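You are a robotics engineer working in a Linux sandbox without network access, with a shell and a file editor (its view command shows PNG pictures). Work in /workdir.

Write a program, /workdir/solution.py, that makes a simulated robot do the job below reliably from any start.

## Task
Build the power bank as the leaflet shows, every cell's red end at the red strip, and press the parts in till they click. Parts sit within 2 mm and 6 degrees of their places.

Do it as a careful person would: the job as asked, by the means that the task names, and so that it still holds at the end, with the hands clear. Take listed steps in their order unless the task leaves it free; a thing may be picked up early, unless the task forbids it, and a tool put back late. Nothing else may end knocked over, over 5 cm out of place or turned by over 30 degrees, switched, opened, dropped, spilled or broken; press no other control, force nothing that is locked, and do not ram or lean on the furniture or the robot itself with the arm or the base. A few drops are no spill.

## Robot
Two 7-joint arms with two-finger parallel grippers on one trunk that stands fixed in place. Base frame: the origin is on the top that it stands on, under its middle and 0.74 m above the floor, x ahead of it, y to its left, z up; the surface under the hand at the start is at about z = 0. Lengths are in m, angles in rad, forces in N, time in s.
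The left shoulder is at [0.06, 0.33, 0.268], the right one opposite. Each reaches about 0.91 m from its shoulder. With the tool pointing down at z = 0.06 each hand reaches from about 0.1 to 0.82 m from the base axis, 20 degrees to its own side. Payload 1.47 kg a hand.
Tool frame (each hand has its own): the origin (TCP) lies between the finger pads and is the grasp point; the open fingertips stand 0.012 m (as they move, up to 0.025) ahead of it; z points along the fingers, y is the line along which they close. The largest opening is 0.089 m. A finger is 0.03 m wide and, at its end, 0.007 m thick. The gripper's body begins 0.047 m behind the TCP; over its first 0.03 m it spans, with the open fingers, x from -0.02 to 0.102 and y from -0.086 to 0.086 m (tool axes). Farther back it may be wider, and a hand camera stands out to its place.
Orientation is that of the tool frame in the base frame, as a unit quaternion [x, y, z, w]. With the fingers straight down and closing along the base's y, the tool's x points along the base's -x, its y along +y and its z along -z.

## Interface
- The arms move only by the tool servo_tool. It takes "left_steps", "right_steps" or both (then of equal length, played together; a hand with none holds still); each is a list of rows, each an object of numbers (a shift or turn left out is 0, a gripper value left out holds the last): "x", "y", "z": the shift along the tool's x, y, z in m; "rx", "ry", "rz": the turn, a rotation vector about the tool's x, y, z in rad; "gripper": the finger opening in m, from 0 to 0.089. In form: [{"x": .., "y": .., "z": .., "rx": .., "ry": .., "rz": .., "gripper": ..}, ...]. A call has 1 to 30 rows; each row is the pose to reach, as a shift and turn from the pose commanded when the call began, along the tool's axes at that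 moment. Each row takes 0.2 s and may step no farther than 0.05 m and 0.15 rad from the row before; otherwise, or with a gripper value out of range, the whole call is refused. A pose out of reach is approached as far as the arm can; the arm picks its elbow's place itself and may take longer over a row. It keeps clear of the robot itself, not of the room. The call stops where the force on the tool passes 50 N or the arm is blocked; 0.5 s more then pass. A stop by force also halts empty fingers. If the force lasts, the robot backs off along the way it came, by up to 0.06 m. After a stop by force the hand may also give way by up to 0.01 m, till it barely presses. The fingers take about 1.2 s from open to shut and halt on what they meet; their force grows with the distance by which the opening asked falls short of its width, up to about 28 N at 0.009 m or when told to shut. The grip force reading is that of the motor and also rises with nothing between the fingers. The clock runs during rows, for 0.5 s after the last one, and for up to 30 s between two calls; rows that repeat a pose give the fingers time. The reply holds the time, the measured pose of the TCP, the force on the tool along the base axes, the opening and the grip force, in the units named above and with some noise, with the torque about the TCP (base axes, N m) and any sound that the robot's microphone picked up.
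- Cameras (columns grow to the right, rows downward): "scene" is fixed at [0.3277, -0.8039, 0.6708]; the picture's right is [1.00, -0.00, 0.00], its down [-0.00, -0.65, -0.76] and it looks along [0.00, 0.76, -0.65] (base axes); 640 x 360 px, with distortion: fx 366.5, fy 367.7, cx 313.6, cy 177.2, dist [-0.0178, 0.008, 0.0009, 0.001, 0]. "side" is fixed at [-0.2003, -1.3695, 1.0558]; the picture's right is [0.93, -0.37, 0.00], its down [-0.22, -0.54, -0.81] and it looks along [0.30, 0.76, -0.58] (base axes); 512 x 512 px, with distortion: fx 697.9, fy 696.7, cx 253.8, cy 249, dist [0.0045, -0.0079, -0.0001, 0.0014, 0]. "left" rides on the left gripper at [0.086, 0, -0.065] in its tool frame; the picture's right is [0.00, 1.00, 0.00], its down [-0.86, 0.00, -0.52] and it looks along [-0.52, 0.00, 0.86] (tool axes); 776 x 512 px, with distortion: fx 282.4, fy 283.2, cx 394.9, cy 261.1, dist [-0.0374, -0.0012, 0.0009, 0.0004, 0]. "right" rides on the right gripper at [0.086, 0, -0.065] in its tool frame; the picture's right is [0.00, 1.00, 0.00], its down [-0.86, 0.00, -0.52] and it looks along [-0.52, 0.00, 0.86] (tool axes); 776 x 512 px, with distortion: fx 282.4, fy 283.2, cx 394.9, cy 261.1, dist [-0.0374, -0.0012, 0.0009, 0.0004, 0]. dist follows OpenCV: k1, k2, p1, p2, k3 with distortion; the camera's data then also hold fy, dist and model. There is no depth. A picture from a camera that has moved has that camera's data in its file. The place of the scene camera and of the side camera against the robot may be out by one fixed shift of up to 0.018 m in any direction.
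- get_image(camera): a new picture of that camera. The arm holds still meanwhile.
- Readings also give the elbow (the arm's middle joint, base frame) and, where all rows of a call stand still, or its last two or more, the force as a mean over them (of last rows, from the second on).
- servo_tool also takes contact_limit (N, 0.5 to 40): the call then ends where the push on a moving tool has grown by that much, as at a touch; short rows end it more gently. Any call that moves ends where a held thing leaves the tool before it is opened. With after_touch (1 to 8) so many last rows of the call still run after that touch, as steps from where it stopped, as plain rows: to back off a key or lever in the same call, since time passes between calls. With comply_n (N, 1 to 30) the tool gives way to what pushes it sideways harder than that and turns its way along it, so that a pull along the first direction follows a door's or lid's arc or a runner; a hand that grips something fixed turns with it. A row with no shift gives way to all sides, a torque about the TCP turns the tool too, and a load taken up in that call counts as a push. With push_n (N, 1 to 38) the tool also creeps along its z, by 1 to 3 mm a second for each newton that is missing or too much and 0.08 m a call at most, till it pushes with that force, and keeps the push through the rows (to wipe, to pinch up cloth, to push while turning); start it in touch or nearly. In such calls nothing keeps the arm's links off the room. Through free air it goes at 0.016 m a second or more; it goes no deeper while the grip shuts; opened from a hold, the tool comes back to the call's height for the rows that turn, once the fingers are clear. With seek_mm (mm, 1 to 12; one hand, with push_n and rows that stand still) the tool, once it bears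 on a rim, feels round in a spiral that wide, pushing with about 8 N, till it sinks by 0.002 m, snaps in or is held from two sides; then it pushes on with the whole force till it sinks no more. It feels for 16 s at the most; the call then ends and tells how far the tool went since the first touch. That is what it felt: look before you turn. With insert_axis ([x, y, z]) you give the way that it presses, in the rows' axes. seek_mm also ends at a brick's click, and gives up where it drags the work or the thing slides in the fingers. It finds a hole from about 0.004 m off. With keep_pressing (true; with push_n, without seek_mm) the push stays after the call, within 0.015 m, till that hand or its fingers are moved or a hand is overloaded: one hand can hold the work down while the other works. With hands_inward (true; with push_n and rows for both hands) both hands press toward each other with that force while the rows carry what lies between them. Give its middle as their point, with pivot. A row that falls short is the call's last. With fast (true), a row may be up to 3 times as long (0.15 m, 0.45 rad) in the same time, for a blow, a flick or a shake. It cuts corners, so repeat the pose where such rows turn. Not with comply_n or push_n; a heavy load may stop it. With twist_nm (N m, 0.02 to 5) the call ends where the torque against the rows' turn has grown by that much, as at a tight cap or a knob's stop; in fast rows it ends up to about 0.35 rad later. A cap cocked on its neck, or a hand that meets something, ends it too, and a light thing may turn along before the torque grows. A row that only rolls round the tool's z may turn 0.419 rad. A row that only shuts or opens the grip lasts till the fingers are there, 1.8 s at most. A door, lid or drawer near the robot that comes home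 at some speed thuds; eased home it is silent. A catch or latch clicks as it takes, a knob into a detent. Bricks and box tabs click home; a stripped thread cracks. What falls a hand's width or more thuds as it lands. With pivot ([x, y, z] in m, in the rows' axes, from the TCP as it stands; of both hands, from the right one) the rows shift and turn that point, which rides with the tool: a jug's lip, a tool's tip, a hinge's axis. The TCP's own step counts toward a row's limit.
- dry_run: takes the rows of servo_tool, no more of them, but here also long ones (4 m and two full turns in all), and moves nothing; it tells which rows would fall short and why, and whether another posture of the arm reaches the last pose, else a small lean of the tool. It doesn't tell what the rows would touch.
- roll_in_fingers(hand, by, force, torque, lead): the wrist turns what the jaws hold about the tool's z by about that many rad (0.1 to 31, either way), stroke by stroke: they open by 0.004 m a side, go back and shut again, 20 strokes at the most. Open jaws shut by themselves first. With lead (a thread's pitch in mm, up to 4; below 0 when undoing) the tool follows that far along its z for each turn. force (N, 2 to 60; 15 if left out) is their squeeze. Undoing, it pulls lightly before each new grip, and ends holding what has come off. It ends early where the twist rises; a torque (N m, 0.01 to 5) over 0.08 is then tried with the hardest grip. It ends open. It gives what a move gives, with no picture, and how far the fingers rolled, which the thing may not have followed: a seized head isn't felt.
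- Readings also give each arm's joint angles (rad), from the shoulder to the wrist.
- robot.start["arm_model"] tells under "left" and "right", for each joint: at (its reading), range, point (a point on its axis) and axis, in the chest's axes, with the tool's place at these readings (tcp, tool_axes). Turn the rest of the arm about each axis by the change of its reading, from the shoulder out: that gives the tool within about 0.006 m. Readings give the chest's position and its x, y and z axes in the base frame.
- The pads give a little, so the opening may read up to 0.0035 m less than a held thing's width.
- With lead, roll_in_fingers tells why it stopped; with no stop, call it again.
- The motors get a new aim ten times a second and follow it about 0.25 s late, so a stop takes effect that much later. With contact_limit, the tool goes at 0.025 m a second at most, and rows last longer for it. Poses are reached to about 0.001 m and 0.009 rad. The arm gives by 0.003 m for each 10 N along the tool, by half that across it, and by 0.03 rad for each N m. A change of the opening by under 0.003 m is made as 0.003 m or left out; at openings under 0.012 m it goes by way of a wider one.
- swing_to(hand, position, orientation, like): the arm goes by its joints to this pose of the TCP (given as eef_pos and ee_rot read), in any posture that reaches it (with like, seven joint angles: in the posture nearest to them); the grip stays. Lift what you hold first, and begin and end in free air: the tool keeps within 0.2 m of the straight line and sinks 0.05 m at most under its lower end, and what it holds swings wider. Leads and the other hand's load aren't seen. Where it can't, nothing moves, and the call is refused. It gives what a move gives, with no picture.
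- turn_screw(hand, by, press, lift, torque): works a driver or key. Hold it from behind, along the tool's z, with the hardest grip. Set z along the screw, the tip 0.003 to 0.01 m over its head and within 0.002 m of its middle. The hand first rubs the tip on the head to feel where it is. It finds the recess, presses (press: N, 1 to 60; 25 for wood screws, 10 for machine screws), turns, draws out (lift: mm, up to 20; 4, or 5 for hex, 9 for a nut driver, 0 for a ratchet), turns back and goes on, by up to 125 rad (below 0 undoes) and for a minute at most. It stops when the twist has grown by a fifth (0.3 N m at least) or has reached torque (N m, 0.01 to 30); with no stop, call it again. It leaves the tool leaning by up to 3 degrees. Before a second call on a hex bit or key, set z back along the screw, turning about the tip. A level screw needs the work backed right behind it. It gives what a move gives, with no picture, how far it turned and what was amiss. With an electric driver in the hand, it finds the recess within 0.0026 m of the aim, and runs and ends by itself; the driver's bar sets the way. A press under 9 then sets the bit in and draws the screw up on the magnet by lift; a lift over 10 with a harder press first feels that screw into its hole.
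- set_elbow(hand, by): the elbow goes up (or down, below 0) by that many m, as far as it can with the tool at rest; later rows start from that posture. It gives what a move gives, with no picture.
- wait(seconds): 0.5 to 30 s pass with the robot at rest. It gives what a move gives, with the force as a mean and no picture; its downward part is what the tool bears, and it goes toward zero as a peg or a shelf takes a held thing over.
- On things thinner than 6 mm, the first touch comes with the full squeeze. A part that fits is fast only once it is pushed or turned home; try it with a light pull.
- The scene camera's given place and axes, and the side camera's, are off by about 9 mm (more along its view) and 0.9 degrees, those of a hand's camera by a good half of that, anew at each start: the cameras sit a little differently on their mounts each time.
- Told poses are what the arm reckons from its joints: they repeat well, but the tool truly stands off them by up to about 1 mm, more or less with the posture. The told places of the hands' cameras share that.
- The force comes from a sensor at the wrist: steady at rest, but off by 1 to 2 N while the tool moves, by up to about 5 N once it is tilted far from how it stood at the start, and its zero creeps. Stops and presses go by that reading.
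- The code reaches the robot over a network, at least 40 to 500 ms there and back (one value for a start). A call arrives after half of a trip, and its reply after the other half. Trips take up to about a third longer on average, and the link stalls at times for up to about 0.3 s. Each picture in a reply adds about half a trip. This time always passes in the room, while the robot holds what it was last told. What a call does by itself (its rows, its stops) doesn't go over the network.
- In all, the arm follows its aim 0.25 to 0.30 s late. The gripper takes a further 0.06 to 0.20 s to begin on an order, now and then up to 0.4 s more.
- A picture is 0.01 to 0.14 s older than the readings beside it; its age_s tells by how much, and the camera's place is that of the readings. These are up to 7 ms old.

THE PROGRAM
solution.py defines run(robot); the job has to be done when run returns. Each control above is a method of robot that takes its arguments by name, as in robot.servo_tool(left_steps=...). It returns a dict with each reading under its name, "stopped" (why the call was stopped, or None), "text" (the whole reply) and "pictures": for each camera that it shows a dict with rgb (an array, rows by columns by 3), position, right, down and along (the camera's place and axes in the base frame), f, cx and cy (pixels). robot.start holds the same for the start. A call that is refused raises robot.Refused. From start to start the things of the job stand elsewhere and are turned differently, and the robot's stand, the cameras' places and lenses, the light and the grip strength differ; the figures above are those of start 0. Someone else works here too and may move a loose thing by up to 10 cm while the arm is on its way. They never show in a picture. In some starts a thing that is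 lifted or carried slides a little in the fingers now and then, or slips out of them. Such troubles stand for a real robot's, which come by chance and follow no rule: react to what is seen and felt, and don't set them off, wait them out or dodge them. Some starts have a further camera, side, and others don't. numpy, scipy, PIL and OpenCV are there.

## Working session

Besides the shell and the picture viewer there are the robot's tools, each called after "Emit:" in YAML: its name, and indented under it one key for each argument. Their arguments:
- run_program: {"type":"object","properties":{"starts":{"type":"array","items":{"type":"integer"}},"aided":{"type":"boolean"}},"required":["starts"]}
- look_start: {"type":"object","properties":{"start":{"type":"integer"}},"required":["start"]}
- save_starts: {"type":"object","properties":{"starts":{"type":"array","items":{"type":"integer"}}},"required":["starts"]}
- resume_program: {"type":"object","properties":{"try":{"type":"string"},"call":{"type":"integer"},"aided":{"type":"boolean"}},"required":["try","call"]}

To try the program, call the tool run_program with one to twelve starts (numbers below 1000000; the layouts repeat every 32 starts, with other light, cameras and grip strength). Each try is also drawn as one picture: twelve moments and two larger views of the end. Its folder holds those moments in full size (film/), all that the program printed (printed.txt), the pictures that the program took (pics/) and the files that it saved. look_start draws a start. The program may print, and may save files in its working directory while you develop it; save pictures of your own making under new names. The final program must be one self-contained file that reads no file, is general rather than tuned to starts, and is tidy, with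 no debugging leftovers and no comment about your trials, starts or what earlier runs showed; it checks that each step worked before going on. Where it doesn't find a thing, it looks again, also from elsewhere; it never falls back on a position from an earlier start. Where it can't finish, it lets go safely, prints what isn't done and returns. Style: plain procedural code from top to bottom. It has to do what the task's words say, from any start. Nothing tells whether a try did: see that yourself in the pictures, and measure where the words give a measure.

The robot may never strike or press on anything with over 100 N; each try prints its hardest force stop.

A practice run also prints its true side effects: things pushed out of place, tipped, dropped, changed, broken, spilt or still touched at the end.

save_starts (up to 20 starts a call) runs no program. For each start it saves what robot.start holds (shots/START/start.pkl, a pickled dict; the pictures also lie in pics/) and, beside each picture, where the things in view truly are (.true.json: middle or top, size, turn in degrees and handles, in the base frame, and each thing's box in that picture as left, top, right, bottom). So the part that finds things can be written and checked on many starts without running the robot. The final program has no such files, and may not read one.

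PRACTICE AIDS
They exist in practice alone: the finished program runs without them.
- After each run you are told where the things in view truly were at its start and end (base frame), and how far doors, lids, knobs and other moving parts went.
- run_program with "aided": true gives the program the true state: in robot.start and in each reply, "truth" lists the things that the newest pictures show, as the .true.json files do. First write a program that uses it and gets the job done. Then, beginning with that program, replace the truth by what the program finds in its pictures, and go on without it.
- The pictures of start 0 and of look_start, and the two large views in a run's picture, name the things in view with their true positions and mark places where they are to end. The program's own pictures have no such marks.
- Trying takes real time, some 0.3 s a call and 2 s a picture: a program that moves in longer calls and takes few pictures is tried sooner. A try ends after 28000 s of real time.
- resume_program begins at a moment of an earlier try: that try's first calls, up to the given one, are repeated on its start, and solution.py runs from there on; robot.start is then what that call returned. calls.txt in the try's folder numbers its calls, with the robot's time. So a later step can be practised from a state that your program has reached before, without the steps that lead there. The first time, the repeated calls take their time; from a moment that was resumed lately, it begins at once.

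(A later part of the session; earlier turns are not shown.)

View /workdir/v/m1.png

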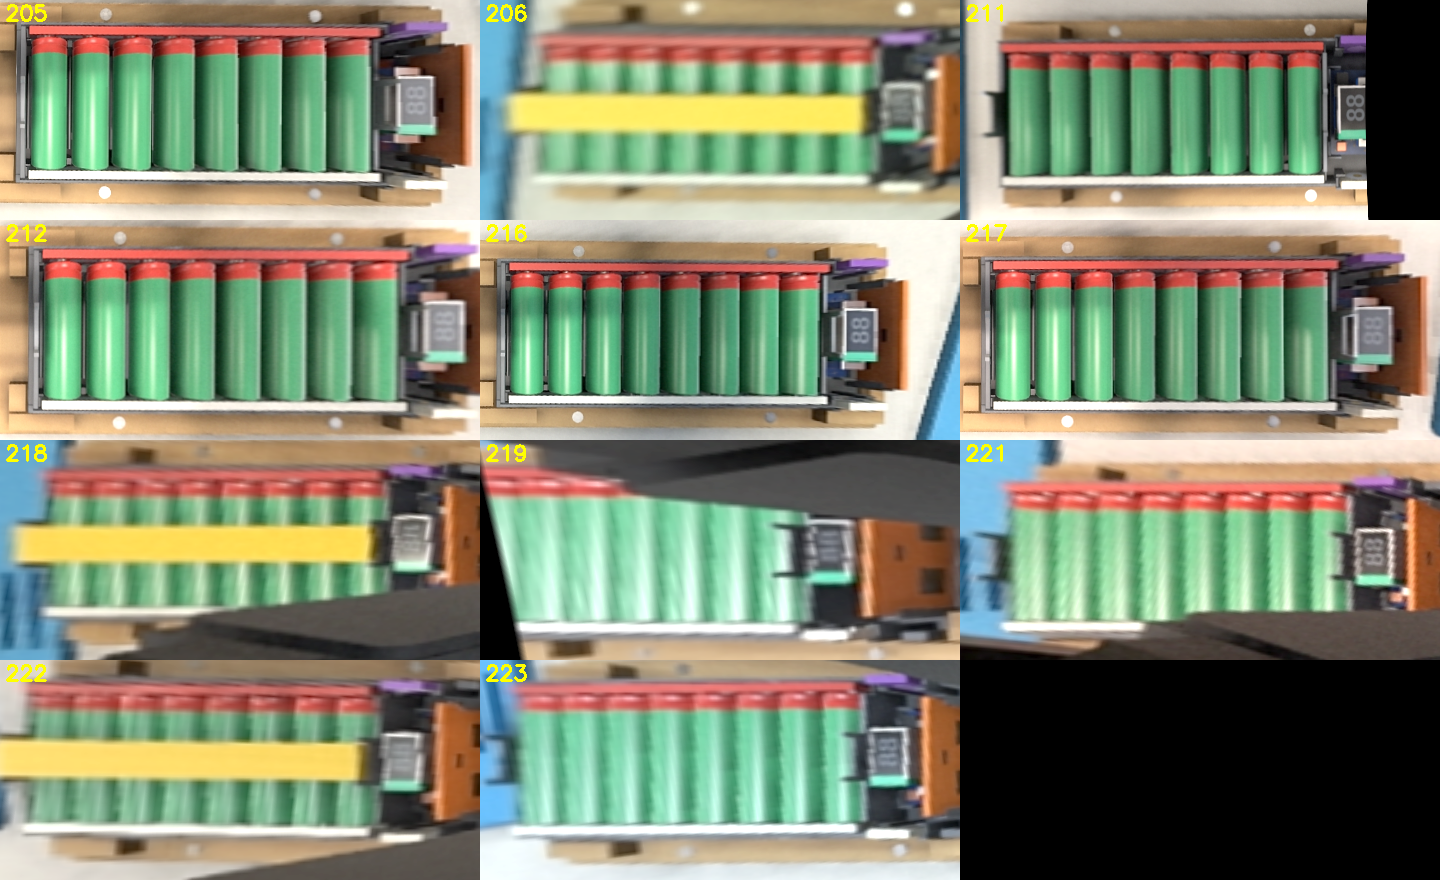

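View /workdir/v/m2.png

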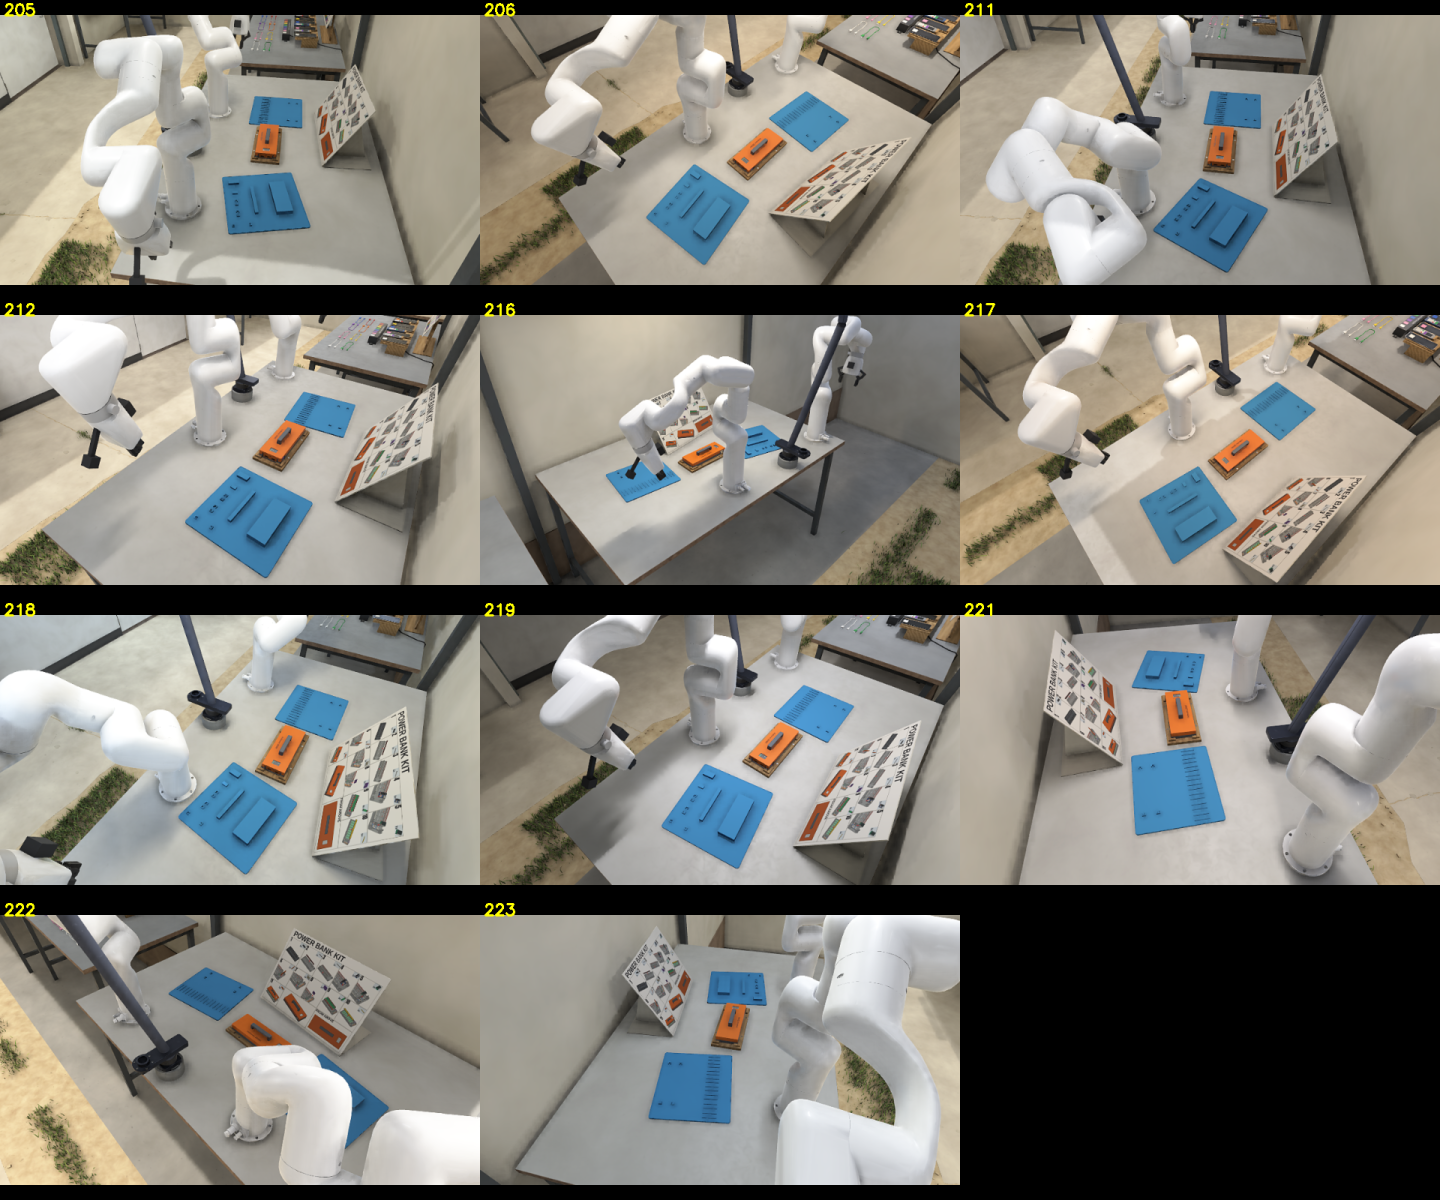

